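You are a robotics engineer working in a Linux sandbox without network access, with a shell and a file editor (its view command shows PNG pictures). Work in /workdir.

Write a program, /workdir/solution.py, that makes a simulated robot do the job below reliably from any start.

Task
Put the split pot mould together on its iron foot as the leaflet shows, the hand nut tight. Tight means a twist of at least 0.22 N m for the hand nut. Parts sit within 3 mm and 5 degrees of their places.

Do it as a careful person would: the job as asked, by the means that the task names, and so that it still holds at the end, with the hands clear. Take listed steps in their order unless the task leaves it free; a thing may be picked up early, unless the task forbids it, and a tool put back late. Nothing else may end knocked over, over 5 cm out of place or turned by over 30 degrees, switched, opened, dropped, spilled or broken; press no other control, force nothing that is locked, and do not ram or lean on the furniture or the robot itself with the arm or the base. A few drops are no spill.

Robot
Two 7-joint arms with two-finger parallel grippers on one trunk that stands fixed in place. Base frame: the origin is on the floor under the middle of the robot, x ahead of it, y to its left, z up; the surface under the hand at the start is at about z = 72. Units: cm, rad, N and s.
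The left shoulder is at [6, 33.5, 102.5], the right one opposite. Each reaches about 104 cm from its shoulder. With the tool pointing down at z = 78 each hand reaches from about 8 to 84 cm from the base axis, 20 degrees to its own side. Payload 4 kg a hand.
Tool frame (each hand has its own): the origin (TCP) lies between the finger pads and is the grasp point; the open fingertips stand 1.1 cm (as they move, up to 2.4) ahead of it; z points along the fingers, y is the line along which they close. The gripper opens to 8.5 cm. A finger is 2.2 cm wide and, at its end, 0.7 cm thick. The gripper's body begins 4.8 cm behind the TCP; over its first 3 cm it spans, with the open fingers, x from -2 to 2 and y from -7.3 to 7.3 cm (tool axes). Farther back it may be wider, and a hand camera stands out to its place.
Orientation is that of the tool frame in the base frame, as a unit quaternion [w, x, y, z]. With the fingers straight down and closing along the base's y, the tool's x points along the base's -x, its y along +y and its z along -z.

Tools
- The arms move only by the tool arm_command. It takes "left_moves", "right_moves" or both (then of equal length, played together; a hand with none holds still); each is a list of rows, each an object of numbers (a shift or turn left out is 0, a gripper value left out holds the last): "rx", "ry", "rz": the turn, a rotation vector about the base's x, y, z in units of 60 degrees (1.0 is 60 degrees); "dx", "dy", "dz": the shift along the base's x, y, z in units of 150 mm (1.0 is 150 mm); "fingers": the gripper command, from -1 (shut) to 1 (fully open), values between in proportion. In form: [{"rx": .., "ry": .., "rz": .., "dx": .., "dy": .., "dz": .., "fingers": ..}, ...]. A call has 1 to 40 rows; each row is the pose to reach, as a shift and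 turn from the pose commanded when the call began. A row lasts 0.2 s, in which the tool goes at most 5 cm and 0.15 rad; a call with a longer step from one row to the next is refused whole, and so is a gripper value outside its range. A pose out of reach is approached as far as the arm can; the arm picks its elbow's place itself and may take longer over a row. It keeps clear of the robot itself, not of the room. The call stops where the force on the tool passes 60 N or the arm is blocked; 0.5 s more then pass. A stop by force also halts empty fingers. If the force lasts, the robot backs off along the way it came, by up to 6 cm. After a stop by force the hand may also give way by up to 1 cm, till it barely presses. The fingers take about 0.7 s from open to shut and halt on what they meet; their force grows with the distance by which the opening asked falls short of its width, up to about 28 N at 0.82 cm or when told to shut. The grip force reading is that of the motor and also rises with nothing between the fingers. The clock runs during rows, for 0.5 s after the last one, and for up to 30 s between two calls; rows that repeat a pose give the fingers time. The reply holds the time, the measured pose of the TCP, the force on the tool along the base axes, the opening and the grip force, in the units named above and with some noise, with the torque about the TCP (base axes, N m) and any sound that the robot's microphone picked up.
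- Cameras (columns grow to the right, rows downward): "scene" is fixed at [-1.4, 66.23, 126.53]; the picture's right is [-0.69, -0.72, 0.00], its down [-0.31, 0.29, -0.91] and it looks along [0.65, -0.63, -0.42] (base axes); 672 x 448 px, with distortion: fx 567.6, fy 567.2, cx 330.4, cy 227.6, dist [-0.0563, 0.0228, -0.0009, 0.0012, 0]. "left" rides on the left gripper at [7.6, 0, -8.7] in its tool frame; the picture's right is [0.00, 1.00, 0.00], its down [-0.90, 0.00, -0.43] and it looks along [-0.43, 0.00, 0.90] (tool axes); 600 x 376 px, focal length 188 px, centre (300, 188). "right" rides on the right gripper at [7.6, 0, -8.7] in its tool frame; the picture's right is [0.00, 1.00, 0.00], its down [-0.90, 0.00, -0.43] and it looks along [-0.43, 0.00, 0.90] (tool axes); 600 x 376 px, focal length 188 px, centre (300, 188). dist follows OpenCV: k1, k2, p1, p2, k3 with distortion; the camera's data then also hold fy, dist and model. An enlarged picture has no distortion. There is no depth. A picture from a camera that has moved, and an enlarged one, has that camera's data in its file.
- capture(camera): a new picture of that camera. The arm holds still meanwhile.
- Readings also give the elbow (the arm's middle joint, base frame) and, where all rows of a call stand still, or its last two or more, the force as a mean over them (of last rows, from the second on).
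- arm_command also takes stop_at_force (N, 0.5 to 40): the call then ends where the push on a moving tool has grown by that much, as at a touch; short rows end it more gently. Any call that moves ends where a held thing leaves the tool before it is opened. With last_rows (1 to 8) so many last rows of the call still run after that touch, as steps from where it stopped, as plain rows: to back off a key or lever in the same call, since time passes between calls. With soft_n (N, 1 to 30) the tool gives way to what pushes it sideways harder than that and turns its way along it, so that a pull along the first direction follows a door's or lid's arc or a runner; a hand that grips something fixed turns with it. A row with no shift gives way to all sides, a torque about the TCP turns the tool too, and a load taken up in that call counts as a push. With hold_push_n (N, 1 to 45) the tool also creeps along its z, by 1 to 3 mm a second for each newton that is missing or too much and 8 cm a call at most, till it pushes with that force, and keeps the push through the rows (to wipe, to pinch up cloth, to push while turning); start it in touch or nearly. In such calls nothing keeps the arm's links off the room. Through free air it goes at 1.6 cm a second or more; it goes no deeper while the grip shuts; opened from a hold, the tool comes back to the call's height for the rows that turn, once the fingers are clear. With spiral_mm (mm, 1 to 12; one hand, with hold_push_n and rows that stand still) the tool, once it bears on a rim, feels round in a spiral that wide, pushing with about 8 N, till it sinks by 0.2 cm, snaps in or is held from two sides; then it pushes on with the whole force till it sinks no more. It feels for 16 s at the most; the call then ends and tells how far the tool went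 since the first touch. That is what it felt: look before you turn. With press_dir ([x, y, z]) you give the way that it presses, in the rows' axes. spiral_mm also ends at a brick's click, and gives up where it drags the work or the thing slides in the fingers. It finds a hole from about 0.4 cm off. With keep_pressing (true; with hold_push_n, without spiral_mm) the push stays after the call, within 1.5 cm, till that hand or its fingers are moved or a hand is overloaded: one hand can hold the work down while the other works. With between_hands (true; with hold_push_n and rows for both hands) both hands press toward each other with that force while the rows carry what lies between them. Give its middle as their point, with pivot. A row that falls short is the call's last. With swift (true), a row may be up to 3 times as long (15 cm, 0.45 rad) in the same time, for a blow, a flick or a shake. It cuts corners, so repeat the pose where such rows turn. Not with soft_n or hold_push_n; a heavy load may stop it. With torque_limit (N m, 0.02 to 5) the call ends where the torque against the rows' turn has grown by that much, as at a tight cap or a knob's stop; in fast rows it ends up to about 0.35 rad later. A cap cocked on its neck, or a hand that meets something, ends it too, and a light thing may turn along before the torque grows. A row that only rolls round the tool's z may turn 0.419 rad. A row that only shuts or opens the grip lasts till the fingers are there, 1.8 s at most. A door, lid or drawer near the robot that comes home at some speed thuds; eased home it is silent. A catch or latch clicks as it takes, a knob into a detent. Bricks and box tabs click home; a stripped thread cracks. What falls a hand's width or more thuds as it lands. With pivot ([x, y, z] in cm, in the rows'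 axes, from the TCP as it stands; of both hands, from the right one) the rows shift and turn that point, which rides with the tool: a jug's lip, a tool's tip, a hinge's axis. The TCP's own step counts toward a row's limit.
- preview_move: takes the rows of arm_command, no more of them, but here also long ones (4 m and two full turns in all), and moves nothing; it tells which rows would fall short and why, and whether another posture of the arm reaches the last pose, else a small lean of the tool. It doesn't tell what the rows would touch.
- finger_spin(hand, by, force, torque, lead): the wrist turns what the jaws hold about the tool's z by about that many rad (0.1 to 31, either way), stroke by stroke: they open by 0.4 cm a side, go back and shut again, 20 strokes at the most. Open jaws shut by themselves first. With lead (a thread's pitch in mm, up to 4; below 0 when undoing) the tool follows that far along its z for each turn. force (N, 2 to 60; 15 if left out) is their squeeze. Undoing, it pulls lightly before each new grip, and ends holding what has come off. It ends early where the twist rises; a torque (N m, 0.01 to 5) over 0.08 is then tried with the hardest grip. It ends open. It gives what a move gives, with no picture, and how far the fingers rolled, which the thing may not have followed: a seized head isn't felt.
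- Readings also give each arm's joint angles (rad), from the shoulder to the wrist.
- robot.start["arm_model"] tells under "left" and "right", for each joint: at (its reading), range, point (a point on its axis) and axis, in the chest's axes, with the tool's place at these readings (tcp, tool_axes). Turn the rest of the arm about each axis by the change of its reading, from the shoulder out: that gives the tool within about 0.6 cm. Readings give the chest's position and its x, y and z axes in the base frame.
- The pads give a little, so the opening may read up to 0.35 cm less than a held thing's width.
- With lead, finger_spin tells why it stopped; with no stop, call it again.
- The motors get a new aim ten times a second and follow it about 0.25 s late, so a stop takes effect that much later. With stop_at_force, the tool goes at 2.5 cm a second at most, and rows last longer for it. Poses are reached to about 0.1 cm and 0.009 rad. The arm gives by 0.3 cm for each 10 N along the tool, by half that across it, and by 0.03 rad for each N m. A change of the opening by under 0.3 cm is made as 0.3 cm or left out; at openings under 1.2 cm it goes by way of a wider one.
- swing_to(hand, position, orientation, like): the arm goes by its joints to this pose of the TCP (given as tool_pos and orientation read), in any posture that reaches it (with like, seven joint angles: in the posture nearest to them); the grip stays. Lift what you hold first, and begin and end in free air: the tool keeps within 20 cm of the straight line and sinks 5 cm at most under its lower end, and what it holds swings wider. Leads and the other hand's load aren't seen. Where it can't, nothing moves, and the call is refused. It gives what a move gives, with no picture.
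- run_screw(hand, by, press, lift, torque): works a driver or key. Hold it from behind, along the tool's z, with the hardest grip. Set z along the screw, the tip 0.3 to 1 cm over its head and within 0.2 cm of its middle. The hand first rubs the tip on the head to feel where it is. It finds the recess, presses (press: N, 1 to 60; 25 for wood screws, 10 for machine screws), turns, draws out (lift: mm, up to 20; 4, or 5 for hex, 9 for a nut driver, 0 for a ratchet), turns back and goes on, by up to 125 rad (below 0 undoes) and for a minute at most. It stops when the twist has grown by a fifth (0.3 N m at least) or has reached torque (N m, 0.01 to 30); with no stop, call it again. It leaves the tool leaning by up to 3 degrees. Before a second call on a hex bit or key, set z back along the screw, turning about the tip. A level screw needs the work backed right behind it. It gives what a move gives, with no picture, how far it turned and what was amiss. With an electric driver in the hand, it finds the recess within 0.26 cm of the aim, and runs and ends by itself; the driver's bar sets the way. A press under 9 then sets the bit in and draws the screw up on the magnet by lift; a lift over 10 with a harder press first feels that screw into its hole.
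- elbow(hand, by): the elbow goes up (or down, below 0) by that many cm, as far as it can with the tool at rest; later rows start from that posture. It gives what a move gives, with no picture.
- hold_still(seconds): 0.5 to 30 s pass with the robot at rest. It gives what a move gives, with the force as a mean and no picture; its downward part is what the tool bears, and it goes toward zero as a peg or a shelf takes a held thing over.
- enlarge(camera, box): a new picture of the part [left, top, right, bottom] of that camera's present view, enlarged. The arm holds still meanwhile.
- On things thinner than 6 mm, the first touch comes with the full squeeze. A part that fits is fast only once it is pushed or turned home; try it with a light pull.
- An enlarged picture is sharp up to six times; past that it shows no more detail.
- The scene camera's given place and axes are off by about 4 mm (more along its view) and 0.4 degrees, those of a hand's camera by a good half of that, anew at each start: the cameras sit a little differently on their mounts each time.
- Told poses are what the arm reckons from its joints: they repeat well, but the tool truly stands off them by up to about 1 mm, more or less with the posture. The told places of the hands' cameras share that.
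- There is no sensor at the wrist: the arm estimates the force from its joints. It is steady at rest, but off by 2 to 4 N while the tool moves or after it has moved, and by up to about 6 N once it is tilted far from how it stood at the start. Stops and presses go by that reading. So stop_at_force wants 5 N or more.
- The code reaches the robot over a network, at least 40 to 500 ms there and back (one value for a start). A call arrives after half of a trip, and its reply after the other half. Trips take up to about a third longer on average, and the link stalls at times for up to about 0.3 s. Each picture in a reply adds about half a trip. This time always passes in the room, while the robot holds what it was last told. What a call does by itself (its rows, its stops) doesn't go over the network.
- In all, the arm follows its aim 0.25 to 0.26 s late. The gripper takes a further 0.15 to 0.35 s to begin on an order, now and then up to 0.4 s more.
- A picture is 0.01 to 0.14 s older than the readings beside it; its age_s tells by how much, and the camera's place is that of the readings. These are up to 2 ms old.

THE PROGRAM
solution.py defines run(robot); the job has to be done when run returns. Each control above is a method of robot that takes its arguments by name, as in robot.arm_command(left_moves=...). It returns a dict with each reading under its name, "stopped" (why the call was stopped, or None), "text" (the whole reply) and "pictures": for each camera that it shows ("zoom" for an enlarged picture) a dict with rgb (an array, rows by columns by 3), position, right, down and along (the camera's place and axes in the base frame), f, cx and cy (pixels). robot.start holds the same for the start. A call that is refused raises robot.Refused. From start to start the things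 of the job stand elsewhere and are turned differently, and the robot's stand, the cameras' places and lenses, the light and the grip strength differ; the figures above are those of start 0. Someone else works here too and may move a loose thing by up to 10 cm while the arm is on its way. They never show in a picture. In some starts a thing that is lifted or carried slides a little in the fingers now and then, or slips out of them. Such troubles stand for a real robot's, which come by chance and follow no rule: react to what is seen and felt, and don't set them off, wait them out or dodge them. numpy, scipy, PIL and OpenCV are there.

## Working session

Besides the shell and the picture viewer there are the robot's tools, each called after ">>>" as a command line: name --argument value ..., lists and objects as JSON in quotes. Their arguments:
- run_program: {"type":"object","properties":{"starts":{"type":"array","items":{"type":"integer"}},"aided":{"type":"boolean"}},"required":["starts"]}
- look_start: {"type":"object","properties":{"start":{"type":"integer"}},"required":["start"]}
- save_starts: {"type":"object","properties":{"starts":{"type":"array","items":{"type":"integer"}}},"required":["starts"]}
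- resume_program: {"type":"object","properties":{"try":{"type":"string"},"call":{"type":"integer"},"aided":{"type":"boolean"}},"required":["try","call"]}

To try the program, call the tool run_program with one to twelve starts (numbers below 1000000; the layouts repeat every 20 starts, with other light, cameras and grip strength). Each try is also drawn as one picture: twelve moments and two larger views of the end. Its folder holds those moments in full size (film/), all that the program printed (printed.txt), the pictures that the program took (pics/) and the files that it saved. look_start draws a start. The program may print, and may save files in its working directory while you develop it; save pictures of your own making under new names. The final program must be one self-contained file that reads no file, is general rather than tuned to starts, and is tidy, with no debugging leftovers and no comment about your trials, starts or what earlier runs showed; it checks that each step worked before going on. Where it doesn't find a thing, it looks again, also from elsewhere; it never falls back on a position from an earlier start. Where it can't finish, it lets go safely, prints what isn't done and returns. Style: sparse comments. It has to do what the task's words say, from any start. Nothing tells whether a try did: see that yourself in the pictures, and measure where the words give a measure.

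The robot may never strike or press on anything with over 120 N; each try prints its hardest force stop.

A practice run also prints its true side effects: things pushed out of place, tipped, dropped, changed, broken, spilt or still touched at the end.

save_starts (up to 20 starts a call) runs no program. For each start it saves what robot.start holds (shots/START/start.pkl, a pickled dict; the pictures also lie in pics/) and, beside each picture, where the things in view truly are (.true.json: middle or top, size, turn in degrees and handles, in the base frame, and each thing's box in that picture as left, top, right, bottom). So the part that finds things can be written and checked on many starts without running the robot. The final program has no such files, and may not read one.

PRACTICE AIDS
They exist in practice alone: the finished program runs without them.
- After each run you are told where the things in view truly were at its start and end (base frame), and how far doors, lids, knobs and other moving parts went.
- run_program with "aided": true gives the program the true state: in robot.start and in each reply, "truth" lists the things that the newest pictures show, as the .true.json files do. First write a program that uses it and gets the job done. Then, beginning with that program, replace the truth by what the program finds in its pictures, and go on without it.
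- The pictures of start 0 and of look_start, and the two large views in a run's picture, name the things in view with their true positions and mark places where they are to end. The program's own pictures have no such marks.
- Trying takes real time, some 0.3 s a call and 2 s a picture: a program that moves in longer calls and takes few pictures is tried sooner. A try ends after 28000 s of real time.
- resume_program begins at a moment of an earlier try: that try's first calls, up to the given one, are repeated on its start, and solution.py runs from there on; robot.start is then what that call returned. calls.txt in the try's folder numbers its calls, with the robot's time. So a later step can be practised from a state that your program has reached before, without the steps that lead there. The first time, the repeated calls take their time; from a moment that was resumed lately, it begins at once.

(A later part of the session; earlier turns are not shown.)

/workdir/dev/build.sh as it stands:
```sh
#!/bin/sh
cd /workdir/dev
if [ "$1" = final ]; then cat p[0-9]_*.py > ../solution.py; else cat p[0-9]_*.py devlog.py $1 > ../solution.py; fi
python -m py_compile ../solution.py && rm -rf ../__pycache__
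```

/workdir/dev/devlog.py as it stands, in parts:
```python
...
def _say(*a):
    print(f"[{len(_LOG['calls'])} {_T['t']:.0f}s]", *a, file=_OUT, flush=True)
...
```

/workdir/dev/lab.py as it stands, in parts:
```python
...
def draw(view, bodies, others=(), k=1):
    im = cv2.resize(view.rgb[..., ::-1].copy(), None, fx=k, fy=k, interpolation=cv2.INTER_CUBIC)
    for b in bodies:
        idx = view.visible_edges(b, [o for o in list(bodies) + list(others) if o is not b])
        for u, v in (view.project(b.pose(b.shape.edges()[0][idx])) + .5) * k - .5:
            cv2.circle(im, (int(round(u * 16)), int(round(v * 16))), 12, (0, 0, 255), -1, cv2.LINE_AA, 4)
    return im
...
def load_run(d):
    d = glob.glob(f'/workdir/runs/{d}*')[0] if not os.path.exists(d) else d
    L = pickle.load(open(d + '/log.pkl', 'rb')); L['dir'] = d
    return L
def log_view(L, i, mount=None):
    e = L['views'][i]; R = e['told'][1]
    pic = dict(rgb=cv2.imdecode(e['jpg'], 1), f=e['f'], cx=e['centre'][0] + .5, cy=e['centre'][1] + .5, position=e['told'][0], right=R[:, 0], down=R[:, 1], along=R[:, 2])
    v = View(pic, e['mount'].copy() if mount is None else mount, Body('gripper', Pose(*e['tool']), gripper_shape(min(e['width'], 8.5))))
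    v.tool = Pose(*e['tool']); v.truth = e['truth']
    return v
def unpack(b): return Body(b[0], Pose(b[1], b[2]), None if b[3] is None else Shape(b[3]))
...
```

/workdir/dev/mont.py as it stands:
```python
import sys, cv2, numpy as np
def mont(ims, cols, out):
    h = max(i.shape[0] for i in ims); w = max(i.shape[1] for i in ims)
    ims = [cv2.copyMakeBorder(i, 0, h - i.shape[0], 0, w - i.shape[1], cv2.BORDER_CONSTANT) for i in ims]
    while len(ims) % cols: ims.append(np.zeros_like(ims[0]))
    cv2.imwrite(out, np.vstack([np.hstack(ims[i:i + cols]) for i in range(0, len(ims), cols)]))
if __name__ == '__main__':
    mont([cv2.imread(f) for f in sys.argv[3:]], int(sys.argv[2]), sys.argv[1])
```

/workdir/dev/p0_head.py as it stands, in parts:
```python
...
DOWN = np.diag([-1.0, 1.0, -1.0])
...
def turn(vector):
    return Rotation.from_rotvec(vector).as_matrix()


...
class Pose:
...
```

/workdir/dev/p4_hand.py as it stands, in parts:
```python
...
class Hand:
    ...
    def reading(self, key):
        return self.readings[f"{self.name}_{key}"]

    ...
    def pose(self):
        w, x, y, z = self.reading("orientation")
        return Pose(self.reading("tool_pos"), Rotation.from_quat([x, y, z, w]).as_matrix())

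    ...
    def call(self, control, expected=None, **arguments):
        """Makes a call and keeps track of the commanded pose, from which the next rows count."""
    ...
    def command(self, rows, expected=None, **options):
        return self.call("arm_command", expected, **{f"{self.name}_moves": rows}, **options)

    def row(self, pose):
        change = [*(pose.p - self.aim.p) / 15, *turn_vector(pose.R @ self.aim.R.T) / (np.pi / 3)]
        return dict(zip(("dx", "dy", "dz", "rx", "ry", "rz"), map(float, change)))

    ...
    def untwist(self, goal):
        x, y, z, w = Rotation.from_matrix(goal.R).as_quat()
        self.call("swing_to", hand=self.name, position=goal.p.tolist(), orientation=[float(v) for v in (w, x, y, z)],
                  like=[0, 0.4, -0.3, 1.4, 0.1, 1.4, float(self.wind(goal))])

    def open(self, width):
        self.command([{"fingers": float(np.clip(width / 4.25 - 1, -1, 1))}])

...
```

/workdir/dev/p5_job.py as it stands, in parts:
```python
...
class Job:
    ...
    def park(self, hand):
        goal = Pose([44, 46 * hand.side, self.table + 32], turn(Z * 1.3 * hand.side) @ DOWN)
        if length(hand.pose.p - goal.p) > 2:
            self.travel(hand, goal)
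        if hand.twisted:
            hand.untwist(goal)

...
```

```bash
cd /workdir/runs; for s in 13 16; do echo == $s; grep -n "" 014_start$s/dev.txt | tail -28 | cut -c1-260; done
```

```text
== 13
242:[145 289s]    cmd1 l  [49.69  8.61 87.74] F [0.5 0.9 1.1] M [-0.06 -0.19 -0.16] w 4.72 j7 -0.18 
243:[146 291s]    cmd5 l  [49.77  8.36 76.93] F [1.9 0.  1.7] M [-0.13 -0.01 -0.07] w 4.72 j7 -0.159 
244:[147 293s]    cmd6 l {'stop_at_force': 8} [49.83  8.37 74.62] F [ 0.9 -0.5  1.3] M [ 0.19  0.   -0.01] w 4.72 j7 -0.164 
245:[148 294s]    cmd1 l  [49.83  8.36 74.62] F [ 0.9 -0.7  1.4] M [0.2 0.  0. ] w 3.4 j7 -0.164 
246:[149 296s]    cmd3 l  [49.83  8.28 75.59] F [ 1.4 -0.9  0.3] M [-0.03  0.05 -0.09] w 3.4 j7 -0.162 
247:[150 298s]    cmd10 l  [49.83  8.32 87.68] F [0.7 0.9 0.4] M [-0.19 -0.16 -0.21] w 3.4 j7 -0.122 
248:[150 298s] > check_load left
249:[151 298s] fit/check_load/g v[51] nut [49.77  8.37 85.07] yaw 15.3 lean 1.2 support 0.94 | true [49.8, 8.3] z[85.0, 86.8] yaw -165.0 tilt 1
250:[151 298s] < check_load cpu 0.1 load [-0.08, 0.0, 2.615] axis [0.011, 0.012, -1.0] x [0.708, -0.707, -0.0]
251:[151 298s] > sight left
252:[152 302s]    cmd11 l  [32.42  7.16 87.67] F [ 0.3 -0.2  0.6] M [ 0.09 -0.15 -0.01] w 3.4 j7 -0.155 
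253:[153 302s] fit/measure/sight v[52] foot [37.67  1.75 72.04] yaw 96.0 lean 0.9 support 0.85 | true [37.7, 1.8] z[72.0, 83.6] yaw 6.0 tilt 0
254:[153 302s] < sight cpu 0.2 seat [37.841, 1.815, 82.216] 0.03
255:[153 302s] > insert left
256:[154 304s]    cmd4 l  [37.92  1.81 86.88] F [0.5 1.7 0.3] M [-0.33 -0.19  0.1 ] w 3.4 j7 -0.164 
257:[154 304s] > check_load left
258:[155 304s] fit/check_load/g v[53] nut [37.85  1.86 84.24] yaw 0.8 lean 0.6 support 0.94 | true [37.9, 1.8] z[84.3, 86.0] yaw -180.0 tilt 1
259:[155 304s] < check_load cpu 0.1 load [-0.118, -0.01, 2.644] axis [0.019, 0.014, -1.0] x [0.701, -0.714, 0.003]
260:[156 306s]    cmd6 l {'stop_at_force': 7} [37.94  1.86 86.2 ] F [ 0.4 -0.1  1.7] M [ 0.   -0.08  0.06] w 3.4 j7 -0.162 STOP stopped in row 6 (left hand): the force on the tool changed by as much as was asked; the commanded pose now li
261:[156 306s] < insert cpu 0.1 left 1.34
262:[156 306s] > tighten left
263:[157 315s]    finger_spin l {'by': 3, 'force': 15, 'torque': 0.15, 'lead': 1.25} [37.9   1.9  86.13] F [ 1.  -0.2  0.5] M [-0.02  0.01 -0.14] w 5.04 j7 2.325  fingers rolled=3.002 strokes=2
264:[157 315s]      TEXT ['fingers rolled: 3.002', 'strokes: 2']
265:[157 315s] > release left
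266:[158 316s]    cmd1 l  [37.9   1.9  86.13] F [ 1.  -0.2  0.5] M [-0.02  0.02 -0.14] w 5.96 j7 2.325 
267:[159 317s]    cmd3 l  [37.92  1.88 87.7 ] F [ 1.1 -0.6 -1.7] M [ 0.2  -0.02  0.09] w 5.96 j7 2.346 
268:[160 317s] fit/measure/add v[54] nut [37.62  1.93 82.34] yaw 1.9 lean 0.1 support 0.33 | true [44.8, 0.4] z[71.6, 75.6] yaw -167.0 tilt 144
269:[160 317s] cpu 29.53562717
== 16
225:[133 309s]    cmd1 l  [61.2  31.66 87.73] F [ 1.1  0.  -0.3] M [-0.22  0.27  0.  ] w 4.73 j7 1.237 
226:[134 311s]    cmd5 l  [61.19 31.49 76.89] F [ 1.4  0.9 -0.6] M [-0.38  0.05 -0.09] w 4.73 j7 1.208 
227:[135 313s]    cmd6 l {'stop_at_force': 8} [61.2  31.45 74.6 ] F [ 1.3  0.3 -0.5] M [-0.29  0.09  0.11] w 4.73 j7 1.204 
228:[136 315s]    cmd1 l  [61.22 31.45 74.63] F [ 1.2  0.3 -0.6] M [-0.3   0.1   0.09] w 3.28 j7 1.204 
229:[137 317s]    cmd3 l  [61.2  31.44 75.64] F [ 0.3  0.1 -1.4] M [-0.04  0.12 -0.13] w 3.28 j7 1.204 
230:[138 320s]    cmd10 l  [61.19 31.48 87.75] F [ 1.1  0.  -0.2] M [-0.35  0.27  0.08] w 3.28 j7 1.211 
231:[138 320s] > check_load left
232:[139 320s] fit/check_load/g v[45] nut [61.11 31.61 85.1 ] yaw 32.3 lean 2.5 support 0.90 | true [61.2, 31.4] z[85.1, 86.9] yaw -58.0 tilt 2
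233:[139 320s] < check_load cpu 0.1 load [-0.149, 0.031, 2.653] axis [0.019, -0.038, -0.999] x [-0.282, -0.959, 0.031]
234:[139 320s] > sight left
235:[140 325s]    cmd15 l  [46.76  5.41 87.74] F [ 1.2  0.2 -0.5] M [0.03 0.19 0.  ] w 3.28 j7 1.115 
236:[141 325s] fit/measure/sight v[46] foot [44.36 -1.35 72.02] yaw 11.9 lean 1.7 support 0.59 | true [44.3, -1.5] z[72.0, 83.6] yaw -170.0 tilt 0
237:[141 325s] < sight cpu 1.4 seat [44.388, -1.696, 82.252] 1.13
238:[141 325s] > insert left
239:[142 328s]    cmd4 l  [44.21 -1.79 86.92] F [ 0.7  0.  -0.3] M [-0.02  0.03  0.02] w 3.28 j7 0.949 
240:[142 328s] > check_load left
241:[143 328s] fit/check_load/g v[47] nut [44.31 -1.72 84.26] yaw 1.1 lean 0.7 support 0.93 | true [44.2, -1.8] z[84.3, 86.1] yaw -90.0 tilt 1
242:[143 328s] < check_load cpu 0.1 load [-0.144, 0.021, 2.654] axis [0.02, -0.027, -0.999] x [-0.284, -0.959, 0.02]
243:[144 331s]    cmd6 l {'stop_at_force': 7} [44.24 -1.77 86.17] F [-0.1  0.4  0.4] M [-0.16 -0.11  0.12] w 3.28 j7 0.955 STOP stopped in row 6 (left hand): the force on the tool changed by as much as was asked; the commanded pose now li
244:[144 331s] < insert cpu 0.1 left 1.26
245:[144 331s] > tighten left
246:[145 353s]    finger_spin l {'by': 3, 'force': 15, 'torque': 0.15, 'lead': 1.25} [44.21 -1.81 85.99] F [ 0.9 -0.1 -0.9] M [-0.13  0.05  0.11] w 0.0 j7 1.22 STOP the grip shut on nothing heard=thud fingers rolled=2.443 strokes=2
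247:[145 353s]      TEXT ['heard: thud', 'fingers rolled: 2.443', 'strokes: 2', 'stopped: the grip shut on nothing']
248:[145 353s] > release left
249:[146 354s]    cmd1 l  [44.25 -1.78 85.91] F [ 0.9  0.6 -1. ] M [-0.29  0.12  0.14] w 0.99 j7 1.22 
250:[147 356s]    cmd3 l  [44.21 -1.79 87.7 ] F [ 0.9 -1.  -0.6] M [-0.21  0.16 -0.03] w 0.99 j7 1.229 
251:[148 356s] fit/measure/add v[48] nut [44.33 -1.71 82.26] yaw 0.6 lean 0.1 support 0.41 | true [44.9, -22.1] z[72.0, 73.7] yaw 169.0 tilt 180
252:[148 356s] cpu 25.656592302
```

```bash
cd /workdir/runs; for s in 0 1 19; do echo == $s; grep -n -B14 -A2 -m1 "TROUBLE" 014_start$s/dev.txt | cut -c1-240; done
```

```text
== 0
175-[107 239s] > add wide
176-[107 239s] > plan
177-[107 239s] < plan cpu 0.0 right wide [67.63 -3.69 71.96] yaw -4.2 lean 0.0 grip [-0.03 -1.9   7.78] tilt 0 seat [45.48  6.01 73.56] 97 wind -2.31 -0.88 slack 5.5 15.3
178-[108 244s]    cmd21 l  [ 43.96  46.02 103.9 ] F [-0.1  0.8  1.3] M [-0.1  -0.11 -0.1 ] w 4.0 j7 2.046 
179-[109 250s]    cmd22 r  [ 62.76 -13.6   91.  ] F [ 0.8 -2.  -0.1] M [ 0.48  0.05 -0.06] w 4.52 j7 -1.164 
180-[110 252s]    cmd9 r  [67.48 -5.55 87.74] F [ 0.2 -1.7  1.9] M [ 0.22 -0.07 -0.04] w 4.52 j7 -1.934 
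181-[111 252s] fit/measure/pick v[39] wide [67.46 -3.45 72.03] yaw -4.5 lean 0.3 support 0.96 | true [67.4, -3.5] z[72.0, 79.0] yaw -5.0 tilt 0
182-[111 252s] > grasp right
183-[112 254s]    cmd1 r  [67.48 -5.55 87.74] F [ 0.1 -1.6  1.8] M [ 0.2  -0.08 -0.04] w 4.52 j7 -1.934 
184-[113 255s]    cmd3 r  [67.25 -5.26 82.2 ] F [ 1.2 -2.3  1.1] M [ 0.48  0.08 -0.03] w 4.52 j7 -1.927 
185-[114 257s]    cmd7 r {'stop_at_force': 8} [67.27 -5.34 79.74] F [ 0.5 -1.9  1.3] M [ 0.24 -0.05 -0.16] w 4.52 j7 -1.918 
186-[115 259s]    cmd1 r  [67.26 -5.34 79.78] F [ 0.3 -1.9  1.3] M [ 0.18 -0.03 -0.12] w 3.08 j7 -1.92 
187-[116 261s]    cmd3 r  [67.27 -5.3  80.78] F [ 1.3 -0.6 -1. ] M [0.17 0.17 0.03] w 3.08 j7 -1.923 
188-[117 262s]    cmd10 r  [67.28 -5.35 89.82] F [ 0.4 -1.4  1.1] M [ 0.26  0.05 -0.04] w 0.0 j7 -1.953 STOP stopped in row 4 (right hand): the held thing left the tool; the commanded pose is now the measured one
189:[117 262s] TROUBLE in add the right arm was stopped on its way: stopped in row 4 (right hand): the held thing left the tool; the commanded pose is now the measured one
190-[118 264s]    cmd2 l  [ 43.96  46.02 103.9 ] F [0.1 1.4 2.5] M [-0.31 -0.03 -0.2 ] w 4.0 j7 2.046 
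191-[119 265s]    cmd1 l  [ 43.96  46.02 103.9 ] F [0.  1.5 2.5] M [-0.31 -0.05 -0.2 ] w 8.52 j7 2.046 
== 1
234-[141 274s]    cmd1 l  [44.24 -4.35 83.55] F [-0.8 -1.1 -2. ] M [ 0.1  -0.33  0.12] w 4.25 j7 0.314 
235-[142 276s]    cmd4 l  [44.2  -4.31 87.68] F [ 0.5 -0.4 -2.4] M [-0.09 -0.01 -0.01] w 4.25 j7 0.311 
236-[143 276s] fit/measure/add v[49] plate [44.28 -4.43 80.61] yaw -31.3 lean 0.1 support 0.89 | true [44.3, -4.5] z[80.6, 82.3] yaw 133.0 tilt 0
237-[143 276s] > add nut
238-[143 276s] > plan
239-[143 276s] < plan cpu 1.4 left nut [43.07 11.19 71.92] yaw -2.2 lean 0.0 grip [0.   0.   2.71] tilt 0 seat [44.2  -4.49 82.22] -30 wind -0.48 -0.24 slack 18.4 18.0
240-[144 280s]    cmd12 l  [43.07 11.18 87.75] F [-0.9 -0.4 -0.5] M [-0.14 -0.18 -0.03] w 4.25 j7 -0.108 
241-[145 280s] fit/measure/pick v[50] nut [42.97 11.49 71.95] yaw -2.2 lean 0.8 support 0.93 | true [43.0, 11.4] z[72.0, 73.7] yaw 28.0 tilt 0
242-[145 280s] > grasp left
243-[146 282s]    cmd1 l  [43.09 11.16 87.64] F [-1.  -0.3 -0.4] M [-0.06 -0.24 -0.05] w 4.65 j7 -0.108 
244-[147 283s]    cmd5 l  [43.01 11.49 76.81] F [ 0.1 -0.2 -1.2] M [-0.08 -0.01  0.09] w 4.65 j7 -0.059 
245-[148 285s]    cmd6 l {'stop_at_force': 8} [43.   11.45 74.6 ] F [-0.1 -0.6 -1.1] M [-0.1  -0.09  0.12] w 4.65 j7 -0.051 
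246-[149 287s]    cmd1 l  [43.01 11.45 74.62] F [ 0.  -0.7 -1.2] M [-0.09 -0.07  0.12] w 0.0 j7 -0.051 
247-[150 288s]    cmd1 l  [43.01 11.45 74.62] F [-0.1 -0.7 -1.3] M [-0.08 -0.08  0.12] w 4.77 j7 -0.051 
248:[150 288s] TROUBLE in grasp the fingers didn't close on the hand nut
249-[150 288s] TROUBLE in add the fingers didn't close on the hand nut
250-[151 290s]    cmd5 l  [43.02 11.48 87.74] F [ 0.5 -1.  -1. ] M [0.02 0.07 0.11] w 4.77 j7 -0.094 
== 19
236-[143 323s]    cmd4 l  [46.69  0.4  87.71] F [ 0.8  1.3 -1.1] M [-0.15  0.19 -0.02] w 4.36 j7 0.052 
237-[144 323s] fit/measure/add v[49] plate [46.7   0.42 80.72] yaw 0.6 lean 0.1 support 0.90 | true [46.8, 0.5] z[80.6, 82.3] yaw 27.0 tilt 0
238-[144 323s] > add nut
239-[144 323s] > plan
240-[144 323s] < plan cpu 0.3 left nut [40.48 28.59 71.89] yaw 10.1 lean 0.0 grip [0.   0.   2.71] tilt 0 seat [46.61  0.39 82.19] -30 wind -0.30 -0.14 slack 9.9 19.4
241-[145 327s]    cmd15 l  [40.44 28.58 87.71] F [-0.2  0.  -0.7] M [-0.09  0.05 -0.1 ] w 4.36 j7 0.23 
242-[146 327s] fit/measure/pick v[50] nut [40.82 28.66 72.06] yaw 13.3 lean 0.7 support 0.94 | true [40.9, 28.8] z[72.0, 73.7] yaw -47.0 tilt 0
243-[146 327s] > grasp left
244-[147 329s]    cmd1 l  [40.44 28.58 87.71] F [-0.2  0.2 -0.8] M [-0.12  0.06 -0.09] w 4.64 j7 0.23 
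245-[148 331s]    cmd5 l  [40.83 28.71 76.97] F [0.1 1.7 1.1] M [-0.42  0.02 -0.08] w 4.64 j7 0.412 
246-[149 333s]    cmd6 l {'stop_at_force': 8} [40.81 28.68 74.6 ] F [0.2 1.2 1.6] M [-0.06 -0.02  0.03] w 4.64 j7 0.445 
247-[150 335s]    cmd1 l  [40.83 28.67 74.62] F [0.3 1.3 1.7] M [-0.1   0.    0.04] w 3.41 j7 0.447 
248-[151 336s]    cmd3 l  [40.82 28.66 75.6 ] F [-0.2  1.6 -0.4] M [-0.2   0.02 -0.06] w 3.41 j7 0.431 
249-[152 338s]    cmd10 l  [40.85 28.65 87.62] F [-1.2  0.1  1.2] M [-0.21 -0.11 -0.03] w 0.0 j7 0.206 STOP stopped in row 5 (left hand): the held thing left the tool; the commanded pose is now the measured one
250:[152 338s] TROUBLE in add the left arm was stopped on its way: stopped in row 5 (left hand): the held thing left the tool; the commanded pose is now the measured one
251-[153 339s]    cmd1 l  [40.85 28.65 87.62] F [-1.   0.   1.1] M [-0.2  -0.06 -0.03] w 0.0 j7 0.204 
252-[154 340s]    cmd2 l  [40.87 28.65 87.74] F [-1.3  0.1  0.5] M [-0.05 -0.15 -0.12] w 0.0 j7 0.202 
```

```bash
cd /workdir/runs; for s in 2 10 20; do echo == $s; tail -17 014_start$s/dev.txt | grep -v "> \|cmd1 \|cmd3 \|TEXT" | cut -c1-220; done
```

```text
== 2
[153 307s] fit/measure/sight v[52] foot [47.65  3.72 72.07] yaw 71.9 lean 0.2 support 0.73 | true [47.6, 3.7] z[72.0, 83.6] yaw -17.0 tilt 0
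[153 307s] < sight cpu 1.3 seat [47.67, 3.768, 82.201] -29.46
[154 310s]    cmd4 l  [47.53  3.66 87.  ] F [-0.2  1.1 -2.2] M [-0.27 -0.08  0.07] w 3.27 j7 0.419 
[155 310s] fit/check_load/g v[53] nut [47.59  3.72 84.29] yaw -30.1 lean 0.2 support 0.86 | true [47.6, 3.6] z[84.4, 86.2] yaw -1.0 tilt 1
[155 310s] < check_load cpu 0.1 load [-0.096, 0.02, 2.71] axis [0.018, -0.035, -0.999] x [0.719, -0.694, 0.037]
[156 313s]    cmd6 l {'stop_at_force': 7} [47.58  3.69 85.63] F [0.  2.9 0.5] M [-0.55  0.   -0.05] w 3.27 j7 0.396 
[156 313s] < insert cpu 0.1 left 0.72
[157 331s]    finger_spin l {'by': 3, 'force': 15, 'torque': 0.15, 'lead': 1.25} [47.57  3.71 85.55] F [-1.7  0.4 -0.6] M [ 0.04 -0.1  -0.07] w 4.88 j7 1.159  fingers rolled=3.002 strokes=3
[160 333s] fit/measure/add v[54] nut [47.73  3.76 82.88] yaw -26.3 lean 1.2 support 0.89 | true [47.6, 3.7] z[83.0, 84.7] yaw -176.0 tilt 0
[160 333s] cpu 26.943095294
== 10
[155 307s] fit/measure/sight v[52] foot [63.43  7.54 72.01] yaw 89.3 lean 0.8 support 0.78 | true [63.5, 7.5] z[72.0, 83.6] yaw -93.0 tilt 0
[155 307s] < sight cpu 1.3 seat [63.533, 7.68, 82.201] -29.87
[156 310s]    cmd4 l  [63.49  7.62 86.79] F [0.7 0.7 0.5] M [-0.2   0.27  0.18] w 3.4 j7 0.288 
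[157 310s] fit/check_load/g v[53] nut [63.51  7.64 84.24] yaw -29.6 lean 0.2 support 0.88 | true [63.5, 7.6] z[84.2, 85.9] yaw 90.0 tilt 0
[157 310s] < check_load cpu 0.1 load [0.0, 0.008, 2.549] axis [-0.001, -0.009, -1.0] x [0.965, -0.264, 0.001]
[158 312s]    cmd6 l {'stop_at_force': 7} [63.55  7.58 85.63] F [0.5 0.1 6.3] M [0.03 0.21 0.17] w 3.4 j7 0.286 
[158 312s] < insert cpu 0.1 left 0.88
[159 330s]    finger_spin l {'by': 3, 'force': 15, 'torque': 0.15, 'lead': 1.25} [63.52  7.55 85.53] F [0.7 0.8 0.9] M [ 0.06  0.14 -0.04] w 5.04 j7 1.101  fingers rolled=3.002 strokes=3
[162 332s] fit/measure/add v[54] nut [63.54  7.67 82.9 ] yaw -23.9 lean 0.9 support 0.92 | true [63.5, 7.5] z[83.0, 84.7] yaw -81.0 tilt 0
[162 332s] cpu 21.990178065
== 20
[156 310s] fit/measure/sight v[52] foot [45.79  2.51 72.08] yaw 6.9 lean 0.3 support 0.69 | true [45.7, 2.6] z[72.0, 83.6] yaw 6.0 tilt 0
[156 310s] < sight cpu 1.3 seat [45.757, 2.468, 82.259] 1.12
[157 313s]    cmd4 l  [45.69  2.41 87.08] F [ 1.7 -0.5  1.4] M [ 0.21  0.11 -0.02] w 3.28 j7 1.25 
[158 313s] fit/check_load/g v[53] nut [45.7   2.48 84.37] yaw 0.9 lean 0.2 support 0.95 | true [45.6, 2.5] z[84.4, 86.2] yaw 31.0 tilt 1
[158 313s] < check_load cpu 0.1 load [-0.103, 0.001, 2.714] axis [0.014, 0.019, -1.0] x [-0.704, -0.71, -0.023]
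[159 315s]    cmd6 l {'stop_at_force': 7} [45.8   2.53 85.7 ] F [1.9 0.3 2. ] M [0.1  0.16 0.06] w 3.28 j7 1.239 STOP stopped in row 6 (left hand): the force on the tool changed by as much as was asked; the commanded pos
[159 315s] < insert cpu 0.1 left 0.73
[160 333s]    finger_spin l {'by': 3, 'force': 15, 'torque': 0.15, 'lead': 1.25} [45.81  2.56 85.62] F [1.  0.4 0.3] M [-0.1   0.05 -0.15] w 4.87 j7 2.051  fingers rolled=3.002 strokes=3
[163 335s] fit/measure/add v[54] nut [45.84  2.55 82.99] yaw 4.6 lean 0.9 support 0.95 | true [45.7, 2.6] z[83.0, 84.7] yaw -145.0 tilt 0
[163 335s] cpu 30.414242627
```

```bash
cd /workdir/runs; grep -h "fit/measure/add" 014_*/dev.txt | awk '{print $4,$5,$6,$7,$8,$9,$13,$14,$15,$16,$17,$18,$19,$20,$21}' | cut -c1-110 | sort -k2,2 -s | awk '{print}' | head -60; python - <<'E'
import pickle
st=pickle.load(open('/workdir/shots/0/start.pkl','rb'))
m=st['arm_model']['left']
for k,v in m.items(): print(k,v)
E
```

```text
v[14] core [45.77 2.63 73.64] yaw support 0.91 | true [45.8, 2.6] z[73.6, 80.6] yaw
v[14] core [44.31 -4.58 73.53] yaw support 0.93 | true [44.3, -4.5] z[73.6, 80.6] yaw
v[14] core [63.53 7.57 73.54] yaw support 0.91 | true [63.5, 7.5] z[73.6, 80.6] yaw
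v[14] core [37.59 1.73 73.45] yaw support 0.89 | true [37.7, 1.8] z[73.6, 80.6] yaw
v[14] core [44.38 -1.54 73.58] yaw support 0.91 | true [44.4, -1.5] z[73.6, 80.6] yaw
v[14] core [46.65 0.51 73.61] yaw support 0.91 | true [46.7, 0.5] z[73.6, 80.6] yaw
v[14] core [47.58 3.59 73.54] yaw support 0.93 | true [47.6, 3.7] z[73.6, 80.6] yaw
v[14] core [45.74 2.62 73.65] yaw support 0.89 | true [45.8, 2.6] z[73.6, 80.6] yaw
v[20] narrow [42.38 2.26 73.7 ] 0.2 support 0.93 | true [42.4, 2.2] z[73.6, 80.6]
v[32] narrow [49.28 3.05 73.58] yaw support 0.97 | true [49.2, 3.1] z[73.6, 80.6] yaw
v[20] narrow [43.32 -7.9 73.53] yaw support 0.95 | true [43.3, -7.8] z[73.6, 80.6] yaw
v[26] narrow [45.38 -1.27 73.54] yaw support 0.97 | true [45.3, -1.2] z[73.6, 80.6] yaw
v[20] narrow [63.53 4.09 73.53] yaw support 0.97 | true [63.5, 4.0] z[73.6, 80.6] yaw
v[32] narrow [63.56 10.96 73.61] yaw support 0.96 | true [63.5, 11.0] z[73.6, 80.6] yaw
v[20] narrow [41.06 2.08 73.45] yaw support 0.97 | true [41.2, 2.1] z[73.6, 80.6] yaw
v[26] narrow [34.23 1.43 73.49] yaw support 0.95 | true [34.3, 1.5] z[73.6, 80.6] yaw
v[20] narrow [47.8 -0.84 73.51] yaw support 0.97 | true [47.8, -0.9] z[73.6, 80.6] yaw
v[26] narrow [41.03 -2.17 73.64] yaw support 0.95 | true [41.0, -2.2] z[73.6, 80.6] yaw
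v[20] narrow [44.38 -2.01 73.6 ] 0.3 support 0.95 | true [44.5, -2.0] z[73.6, 80.6]
v[32] narrow [48.7 3.19 73.57] yaw support 0.96 | true [48.9, 3.2] z[73.6, 80.6] yaw
v[20] narrow [48.6 6.85 73.52] yaw support 0.97 | true [48.6, 6.9] z[73.6, 80.6] yaw
v[26] narrow [46.56 0.33 73.5 ] 0.5 support 0.95 | true [46.6, 0.5] z[73.6, 80.6]
v[20] narrow [42.39 2.21 73.71] yaw support 0.93 | true [42.3, 2.2] z[73.6, 80.6] yaw
v[32] narrow [49.18 2.9 73.6 ] 0.1 support 0.97 | true [49.2, 3.0] z[73.6, 80.6]
v[54] nut [63.54 7.67 82.9 ] 0.9 support 0.92 | true [63.5, 7.5] z[83.0, 84.7]
v[54] nut [37.62 1.93 82.34] yaw support 0.33 | true [44.8, 0.4] z[71.6, 75.6] yaw
v[48] nut [44.33 -1.71 82.26] yaw support 0.41 | true [44.9, -22.1] z[72.0, 73.7] yaw
v[54] nut [47.73 3.76 82.88] yaw support 0.89 | true [47.6, 3.7] z[83.0, 84.7] yaw
v[54] nut [45.84 2.55 82.99] yaw support 0.95 | true [45.7, 2.6] z[83.0, 84.7] yaw
v[49] plate [44.28 -4.43 80.61] yaw support 0.89 | true [44.3, -4.5] z[80.6, 82.3] yaw
v[49] plate [63.58 7.6 80.65] yaw support 0.91 | true [63.5, 7.6] z[80.6, 82.3] yaw
v[49] plate [37.78 1.83 80.63] yaw support 0.90 | true [37.7, 1.8] z[80.6, 82.3] yaw
v[43] plate [44.41 -1.56 80.69] yaw support 0.91 | true [44.4, -1.6] z[80.6, 82.3] yaw
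v[49] plate [46.7 0.42 80.72] yaw support 0.90 | true [46.8, 0.5] z[80.6, 82.3] yaw
v[49] plate [47.68 3.72 80.65] yaw support 0.92 | true [47.7, 3.7] z[80.6, 82.3] yaw
v[49] plate [45.82 2.52 80.69] yaw support 0.89 | true [45.8, 2.6] z[80.6, 82.3] yaw
v[38] wide [46.21 -0.74 73.69] yaw support 0.95 | true [46.0, -0.7] z[73.6, 80.6] yaw
v[32] wide [41.08 -3.49 73.57] yaw support 0.98 | true [41.1, -3.4] z[73.6, 80.6] yaw
v[44] wide [47.55 -5.51 73.48] yaw support 0.97 | true [47.5, -5.6] z[73.6, 80.6] yaw
v[38] wide [66.94 7.64 73.53] yaw support 0.96 | true [66.9, 7.6] z[73.6, 80.6] yaw
v[44] wide [60.07 7.64 73.55] yaw support 0.97 | true [60.1, 7.6] z[73.6, 80.6] yaw
v[38] wide [37.36 5.25 73.59] yaw support 0.96 | true [37.3, 5.2] z[73.6, 80.6] yaw
v[44] wide [38.11 -1.59 73.53] yaw support 0.97 | true [38.1, -1.6] z[73.6, 80.6] yaw
v[32] wide [43.7 1.81 73.67] yaw support 0.97 | true [43.6, 1.8] z[73.6, 80.6] yaw
v[38] wide [45.08 -4.92 73.6 ] 0.4 support 0.96 | true [45.1, -5.0] z[73.6, 80.6]
v[38] wide [49.3 -1.66 73.63] yaw support 0.97 | true [49.4, -1.5] z[73.6, 80.6] yaw
v[44] wide [43.91 2.64 73.62] yaw support 0.97 | true [44.0, 2.6] z[73.6, 80.6] yaw
v[38] wide [44.32 4.76 73.6 ] 0.3 support 0.97 | true [44.3, 4.8] z[73.6, 80.6]
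v[44] wide [50.97 2.57 73.58] yaw support 0.97 | true [50.9, 2.6] z[73.6, 80.6] yaw
v[38] wide [46.06 -0.88 73.65] yaw support 0.95 | true [46.0, -0.7] z[73.6, 80.6] yaw
v[44] wide [45.4 6.07 73.67] yaw support 0.96 | true [45.4, 6.1] z[73.6, 80.6] yaw
at [-0.01606, 0.16371, -0.429, 1.46485, 0.06842, 1.52472, 2.73057]
range [[-3.05433, 3.05433], [-2.19911, 2.19911], [-3.05433, 3.05433], [0.03491, 2.53073], [-3.05433, 3.05433], [-2.04204, 2.04204], [-3.05433, 3.05433]]
point [[6.0, 33.0, -12.84], [5.99, 33.54, 0.0], [9.41, 34.23, 20.76], [12.58, 33.7, 41.56], [31.42, 24.8, 40.71], [41.12, 20.56, 40.25], [41.16, 20.53, 23.51]]
axis [[0.0, 0.0, -1.0], [-0.016, 0.9999, 0.0], [0.1629, 0.0026, 0.9866], [0.3957, 0.9159, -0.0678], [0.916, -0.399, -0.0429], [0.3994, 0.9168, 0.0006], [0.0032, -0.0008, -1.0]]
slides [False, False, False, False, False, False, False]
tcp [41.21, 20.52, 9.3]
tool_axes [[-1.0, -0.0002, -0.0032], [-0.0002, 1.0, -0.0008], [0.0032, -0.0008, -1.0]]
```

```bash
cd /workdir/dev; python - <<'E'
exec(open('lab.py').read())
ims=[]
for r,ns in (('014_start13',(52,53)),('014_start16',(46,47))):
    L=load_run(r)
    for n in ns:
        v=log_view(L,n); fs=[f for f in L['fits'] if n in f['views']]
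        ims.append(draw(v,[unpack(fs[-1]['body'])],[unpack(o) for o in fs[-1]['others']]) if n in (52,46) else v.rgb[...,::-1].copy())
mont(ims,2,'/tmp/m.png'); print(ims[0].shape)
E
```

```text
(376, 600, 3)
```

View /tmp/m.png

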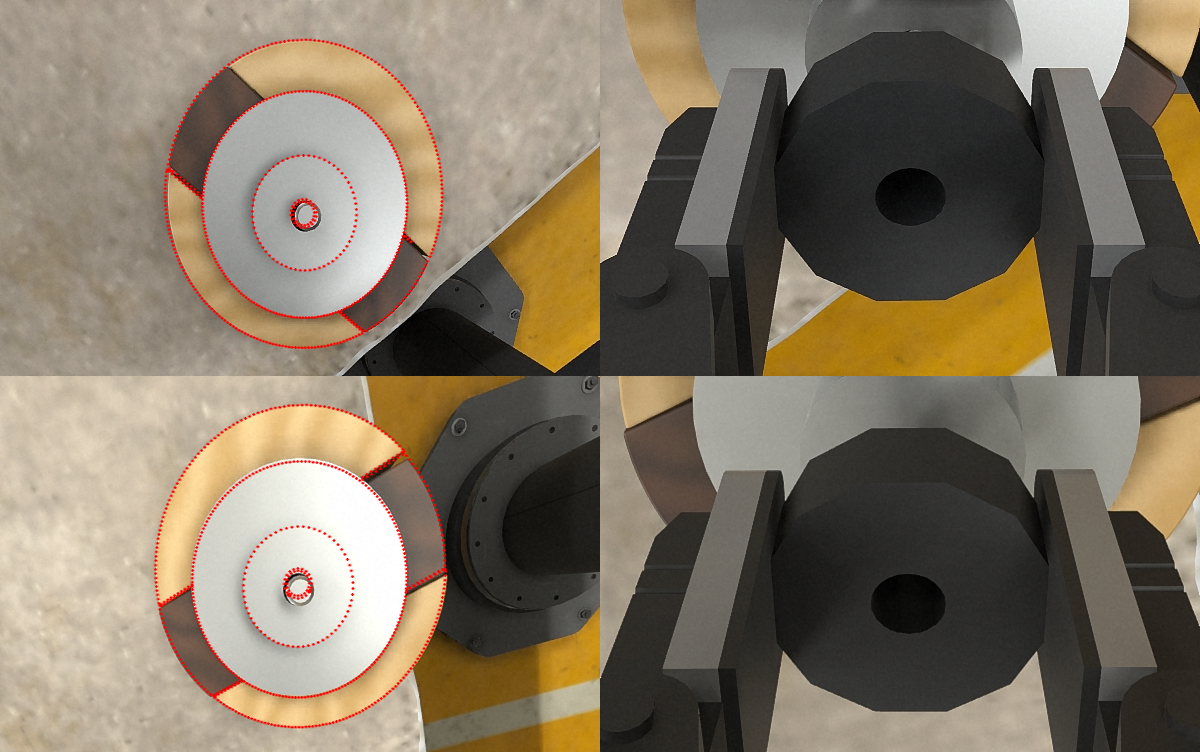

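```bash
cd /workdir/dev; cat > e4.py <<'E'

def _exp(robot):
    job = Job(robot)
    L, R = job.hands
    def swing(h, goal, like):
        x, y, z, w = Rotation.from_matrix(goal.R).as_quat()
        try:
            h.call("swing_to", hand=h.name, position=goal.p.tolist(), orientation=[float(v) for v in (w, x, y, z)], like=like)
        except robot.Refused as e:
            return False
        _say("joints", h.reading("joint angles"), "elbow", h.reading("elbow"))
        return True
    for h in job.hands: job.park(h)
    for h in job.hands: h.open(3.3)
    C = np.array([48, 0, 104.0])
    for tilt, rollL, rollR in ((np.pi / 2, 0, np.pi / 2), (np.pi / 4, np.pi / 2, 0)):
        goals = []
        for h, roll in ((L, rollL), (R, rollR)):
            Rt = turn(-X * h.side * tilt) @ DOWN @ turn(Z * roll)
            g = Pose(C - Rt[:, 2] * 1.9, Rt); goals.append(g)
            swing(h, g + -6 * Rt[:, 2], [0, 0.4, -0.3, 1.4, 0.1, 1.4, 0])
        for h, g in zip(job.hands, goals):
            rows = [h.row(h.aim + (g.p - h.aim.p) * t) for t in np.arange(1, 13) / 12]
            robot.preview_move(**{h.name + "_moves": rows})
            h.command(rows + rows[-1:], g, stop_at_force=8)
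            _say("goal", g.p, "at", h.pose.p, h.reading("joint angles"))
        robot.capture(camera="scene"); robot.capture(camera="right")
        for h, g in zip(job.hands, goals):
            rows = [h.row(h.aim + -8 * g.R[:, 2] * t) for t in np.arange(1, 5) / 4]
            h.command(rows + rows[-1:])
        for h in job.hands:
            goal = Pose([44, 46 * h.side, 104], turn(Z * 1.3 * h.side) @ DOWN)
            h.untwist(goal)
_run0 = _exp
E
./build.sh e4.py
```

```text
(no output)
```

>>> run_program --starts '[4]'

```text
start 4: the program ran to its end; ended at 100 s after 28 calls; force stops 0; side effects: none; picture: runs/015_start4/film.png
truly, at the start (base frame, cm): iron mould foot middle [45.5, -2.5, 77.8], turned -12.0 degrees; dovetailed core middle [32.4, -6.7, 75.5], turned 30.0 degrees; wide mould cheek middle [49.0, 15.8, 75.5], turned 112.0 degrees; wide mould cheek middle [35.4, 36.4, 75.5], turned -42.0 degrees; narrow mould cheek middle [33.5, -15.1, 75.5], turned 8.0 degrees; narrow mould cheek middle [34.0, 1.0, 75.5], turned -33.0 degrees; clamp plate middle [35.2, 14.6, 72.8], turned 106.0 degrees; hand nut middle [58.6, 26.4, 72.8], turned -72.0 degrees; trigger of the sprayer middle [61.2, -35.1, 89.1], turned to -0.0 degrees (shut 0.0, open 20.0); spray head of the water sprayer middle [60.8, -37.3, 83.1], turned -100.0 degrees; water sprayer middle [60.5, -39.0, 79.8], turned -100.0 degrees; small bristle brush middle [62.0, -25.0, 73.7], turned 105.0 degrees; blank plywood tag middle [43.0, 39.0, 72.1], turned -90.0 degrees; leaflet middle [75.3, 21.0, 85.3], turned -89.0 degrees
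truly, at the end (base frame, cm): iron mould foot middle [45.5, -2.5, 77.8], turned -12.0 degrees; dovetailed core middle [32.4, -6.7, 75.5], turned 30.0 degrees; wide mould cheek middle [49.0, 15.8, 75.5], turned 112.0 degrees; wide mould cheek middle [35.4, 36.4, 75.5], turned -42.0 degrees; narrow mould cheek middle [33.5, -15.1, 75.5], turned 8.0 degrees; narrow mould cheek middle [34.0, 1.0, 75.5], turned -33.0 degrees; clamp plate middle [35.2, 14.6, 72.8], turned 106.0 degrees; hand nut middle [58.6, 26.4, 72.8], turned -72.0 degrees; spray head of the water sprayer middle [60.8, -37.3, 83.1], turned -100.0 degrees; trigger of the sprayer middle [61.2, -35.1, 89.1], turned to -0.0 degrees (shut 0.0, open 20.0); rubber stamp middle [39.0, 54.0, 75.9], turned 90.0 degrees; water sprayer middle [60.5, -39.0, 79.8], turned -100.0 degrees; blank plywood tag middle [43.0, 39.0, 72.1], turned -90.0 degrees; ink pad middle [42.9, 67.0, 72.8], turned -90.0 degrees; small bristle brush middle [62.0, -25.0, 73.7], turned 105.0 degrees
truly, parts that move: trigger of the sprayer turns from 0 (shut) to 20 (open) degrees: -0 at the start, -0 to -0 on the way, -0 at the end
```

```bash
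cd /workdir/runs/015_start4; cut -c1-330 dev.txt | grep -v TEXT | tail -42; ls pics | head -40
```

```text
[1 4s]    cmd16 l  [ 43.97  46.01 104.  ] F [-0.3  1.2 -0.5] M [-0.14  0.11  0.06] w 8.51 j7 2.136 
[2 8s]    cmd16 r  [ 43.98 -46.02 104.  ] F [ 1.6 -0.2  1.1] M [-0.04  0.26  0.02] w 8.51 j7 2.053 
[3 9s]    cmd1 l  [ 43.97  46.   104.  ] F [-1.   1.6  0.6] M [-0.18  0.03  0.11] w 3.27 j7 2.136 
[4 11s]    cmd1 r  [ 43.98 -46.01 104.01] F [ 1.6 -0.3  1.1] M [-0.01  0.23  0.04] w 3.27 j7 2.053 
[5 23s]    swing_to l {'position': [48.0, 7.9, 104.0], 'orientation': [0.0, 0.0, 0.7071067811865477, -0.7071067811865475], 'like': [0, 0.4, -0.3, 1.4, 0.1, 1.4, 0]} [ 47.98   7.87 103.99] F [-0.8 -0.6  1. ] M [ 0.22 -0.09  0.48] w 3.27 j7 -1.986 
[5 23s] joints [-0.117, 0.773, 0.035, 1.944, -1.452, 1.651, -1.986] elbow [35.09, 36.9, 132.6]
[6 28s]    swing_to r {'position': [48.0, -7.9, 104.0], 'orientation': [-0.4999999999999999, 0.5, 0.5000000000000001, 0.5], 'like': [0, 0.4, -0.3, 1.4, 0.1, 1.4, 0]} [ 48.03  -7.93 103.99] F [ 0.7 -2.1  0.5] M [-0.29  0.    0.13] w 3.27 j7 2.257 
[6 28s] joints [-0.833, 1.25, -1.225, 1.92, -0.763, 0.705, 2.257] elbow [32.0, -63.1, 116.28]
[7 28s] preview_move left every row is in reach
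[8 32s]    cmd13 l {'stop_at_force': 8} [ 48.04   1.96 104.02] F [-0.9  1.7 -0.1] M [ 0.17 -0.21  0.42] w 3.27 j7 -1.984 
[8 32s] goal [ 48.    1.9 104. ] at [ 48.04   1.96 104.02] [-0.014, 0.77, -0.019, 1.955, -1.566, 1.559, -1.984]
[9 32s] preview_move right every row is in reach
[10 35s]    cmd13 r {'stop_at_force': 8} [ 48.02  -1.86 103.98] F [ 0.3 -1.4  4.6] M [-0.9  -0.12  0.01] w 3.27 j7 2.332 
[10 35s] goal [ 48.   -1.9 104. ] at [ 48.02  -1.86 103.98] [-0.705, 1.292, -1.276, 1.932, -0.853, 0.546, 2.332]
[13 37s]    cmd5 l  [ 48.03   9.96 104.04] F [-0.6  0.   0.5] M [ 0.2  -0.02  0.55] w 3.27 j7 -1.99 
[14 38s]    cmd5 r  [ 47.92  -9.92 104.  ] F [-0.2 -2.1  3.6] M [-0.72  0.1  -0.09] w 3.27 j7 2.239 
[15 51s]    swing_to l {'position': [44.0, 46.0, 104.0], 'orientation': [0.0, -0.6051864057360395, 0.7960837985490558, 0.0], 'like': [0, 0.4, -0.3, 1.4, 0.1, 1.4, 1.9169334077357991]} [ 44.    45.99 103.99] F [-0.2  1.5 -0.9] M [-0.33 -0.07 -0.08] w 3.27 j7 2.169 
[16 56s]    swing_to r {'position': [44.0, -46.0, 104.0], 'orientation': [0.0, 0.6051864057360395, 0.7960837985490558, 0.0], 'like': [0, 0.4, -0.3, 1.4, 0.1, 1.4, 1.9157654313446013]} [ 44.02 -46.02 104.01] F [0.3 0.7 1.9] M [0.   0.   0.07] w 3.27 j7 2.175 
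[17 67s]    swing_to l {'position': [48.0, 5.586143571373726, 109.58614357137373], 'orientation': [0.2705980500730985, 0.6532814824381882, 0.6532814824381883, -0.27059805007309856], 'like': [0, 0.4, -0.3, 1.4, 0.1, 1.4, 0]} [ 47.99   5.6  109.61] F [-0.2  1.  -1.5] M [-0.29 -0.04  0.09] w 3.27 j7 -1.271 
[17 67s] joints [0.571, 0.339, 0.609, 1.637, -1.004, 1.386, -1.271] elbow [18.42, 25.8, 142.0]
[18 73s]    swing_to r {'position': [48.0, -5.586143571373726, 109.58614357137373], 'orientation': [0.0, 0.0, 0.9238795325112867, 0.3826834323650898], 'like': [0, 0.4, -0.3, 1.4, 0.1, 1.4, 0]} [ 48.04  -5.63 109.55] F [1.5 0.3 1.9] M [-0.44  0.08  0.06] w 3.27 j7 1.922 
[18 73s] joints [-0.552, 1.185, -2.007, 1.59, 0.874, 1.229, 1.922] elbow [38.31, -54.49, 118.9]
[19 73s] preview_move left every row is in reach
[20 76s]    cmd13 l {'stop_at_force': 8} [ 48.     1.33 105.28] F [1.9 1.6 0.8] M [-0.19  0.46  0.06] w 3.27 j7 -1.23 
[20 76s] goal [ 48.     1.34 105.34] at [ 48.     1.33 105.28] [0.627, 0.398, 0.56, 1.698, -1.072, 1.255, -1.23]
[21 76s] preview_move right every row is in reach
[22 80s]    cmd13 r {'stop_at_force': 8} [ 47.92  -1.3  105.39] F [-0.6 -0.7  2.4] M [-0.16 -0.4   0.03] w 3.27 j7 1.864 
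[22 80s] goal [ 48.    -1.34 105.34] at [ 47.92  -1.3  105.39] [-0.475, 1.208, -1.908, 1.651, 0.949, 1.101, 1.864]
[25 82s]    cmd5 l  [ 48.02   7.02 111.  ] F [ 2.5 -0.5  0.4] M [ 0.17  0.35 -0.05] w 3.27 j7 -1.278 
[26 83s]    cmd5 r  [ 47.97  -6.99 111.03] F [1.3 1.4 1.3] M [-0.58  0.1   0.1 ] w 3.27 j7 1.939 
[27 94s]    swing_to l {'position': [44.0, 46.0, 104.0], 'orientation': [0.0, -0.6051864057360395, 0.7960837985490558, 0.0], 'like': [0, 0.4, -0.3, 1.4, 0.1, 1.4, 1.9169334077357991]} [ 43.99  46.01 104.04] F [ 0.6  0.1 -1.4] M [-0.11  0.13 -0.11] w 3.27 j7 2.185 
[28 100s]    swing_to r {'position': [44.0, -46.0, 104.0], 'orientation': [0.0, 0.6051864057360395, 0.7960837985490558, 0.0], 'like': [0, 0.4, -0.3, 1.4, 0.1, 1.4, 1.9157654313446013]} [ 43.99 -45.99 104.06] F [ 0.7 -0.4  1.1] M [0.02 0.13 0.09] w 3.27 j7 2.169 
[28 100s] cpu 0.597333599
000_left.json
000_left.png
000_right.json
000_right.png
000_scene.json
000_scene.png
015_scene.json
015_scene.png
016_right.json
016_right.png
032_scene.json
032_scene.png
033_right.json
033_right.png
```

```bash
cd /workdir/runs/015_start4/pics; python /workdir/dev/mont.py /tmp/m.png 2 015_scene.png 016_right.png 032_scene.png 033_right.png
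```

```text
(no output)
```

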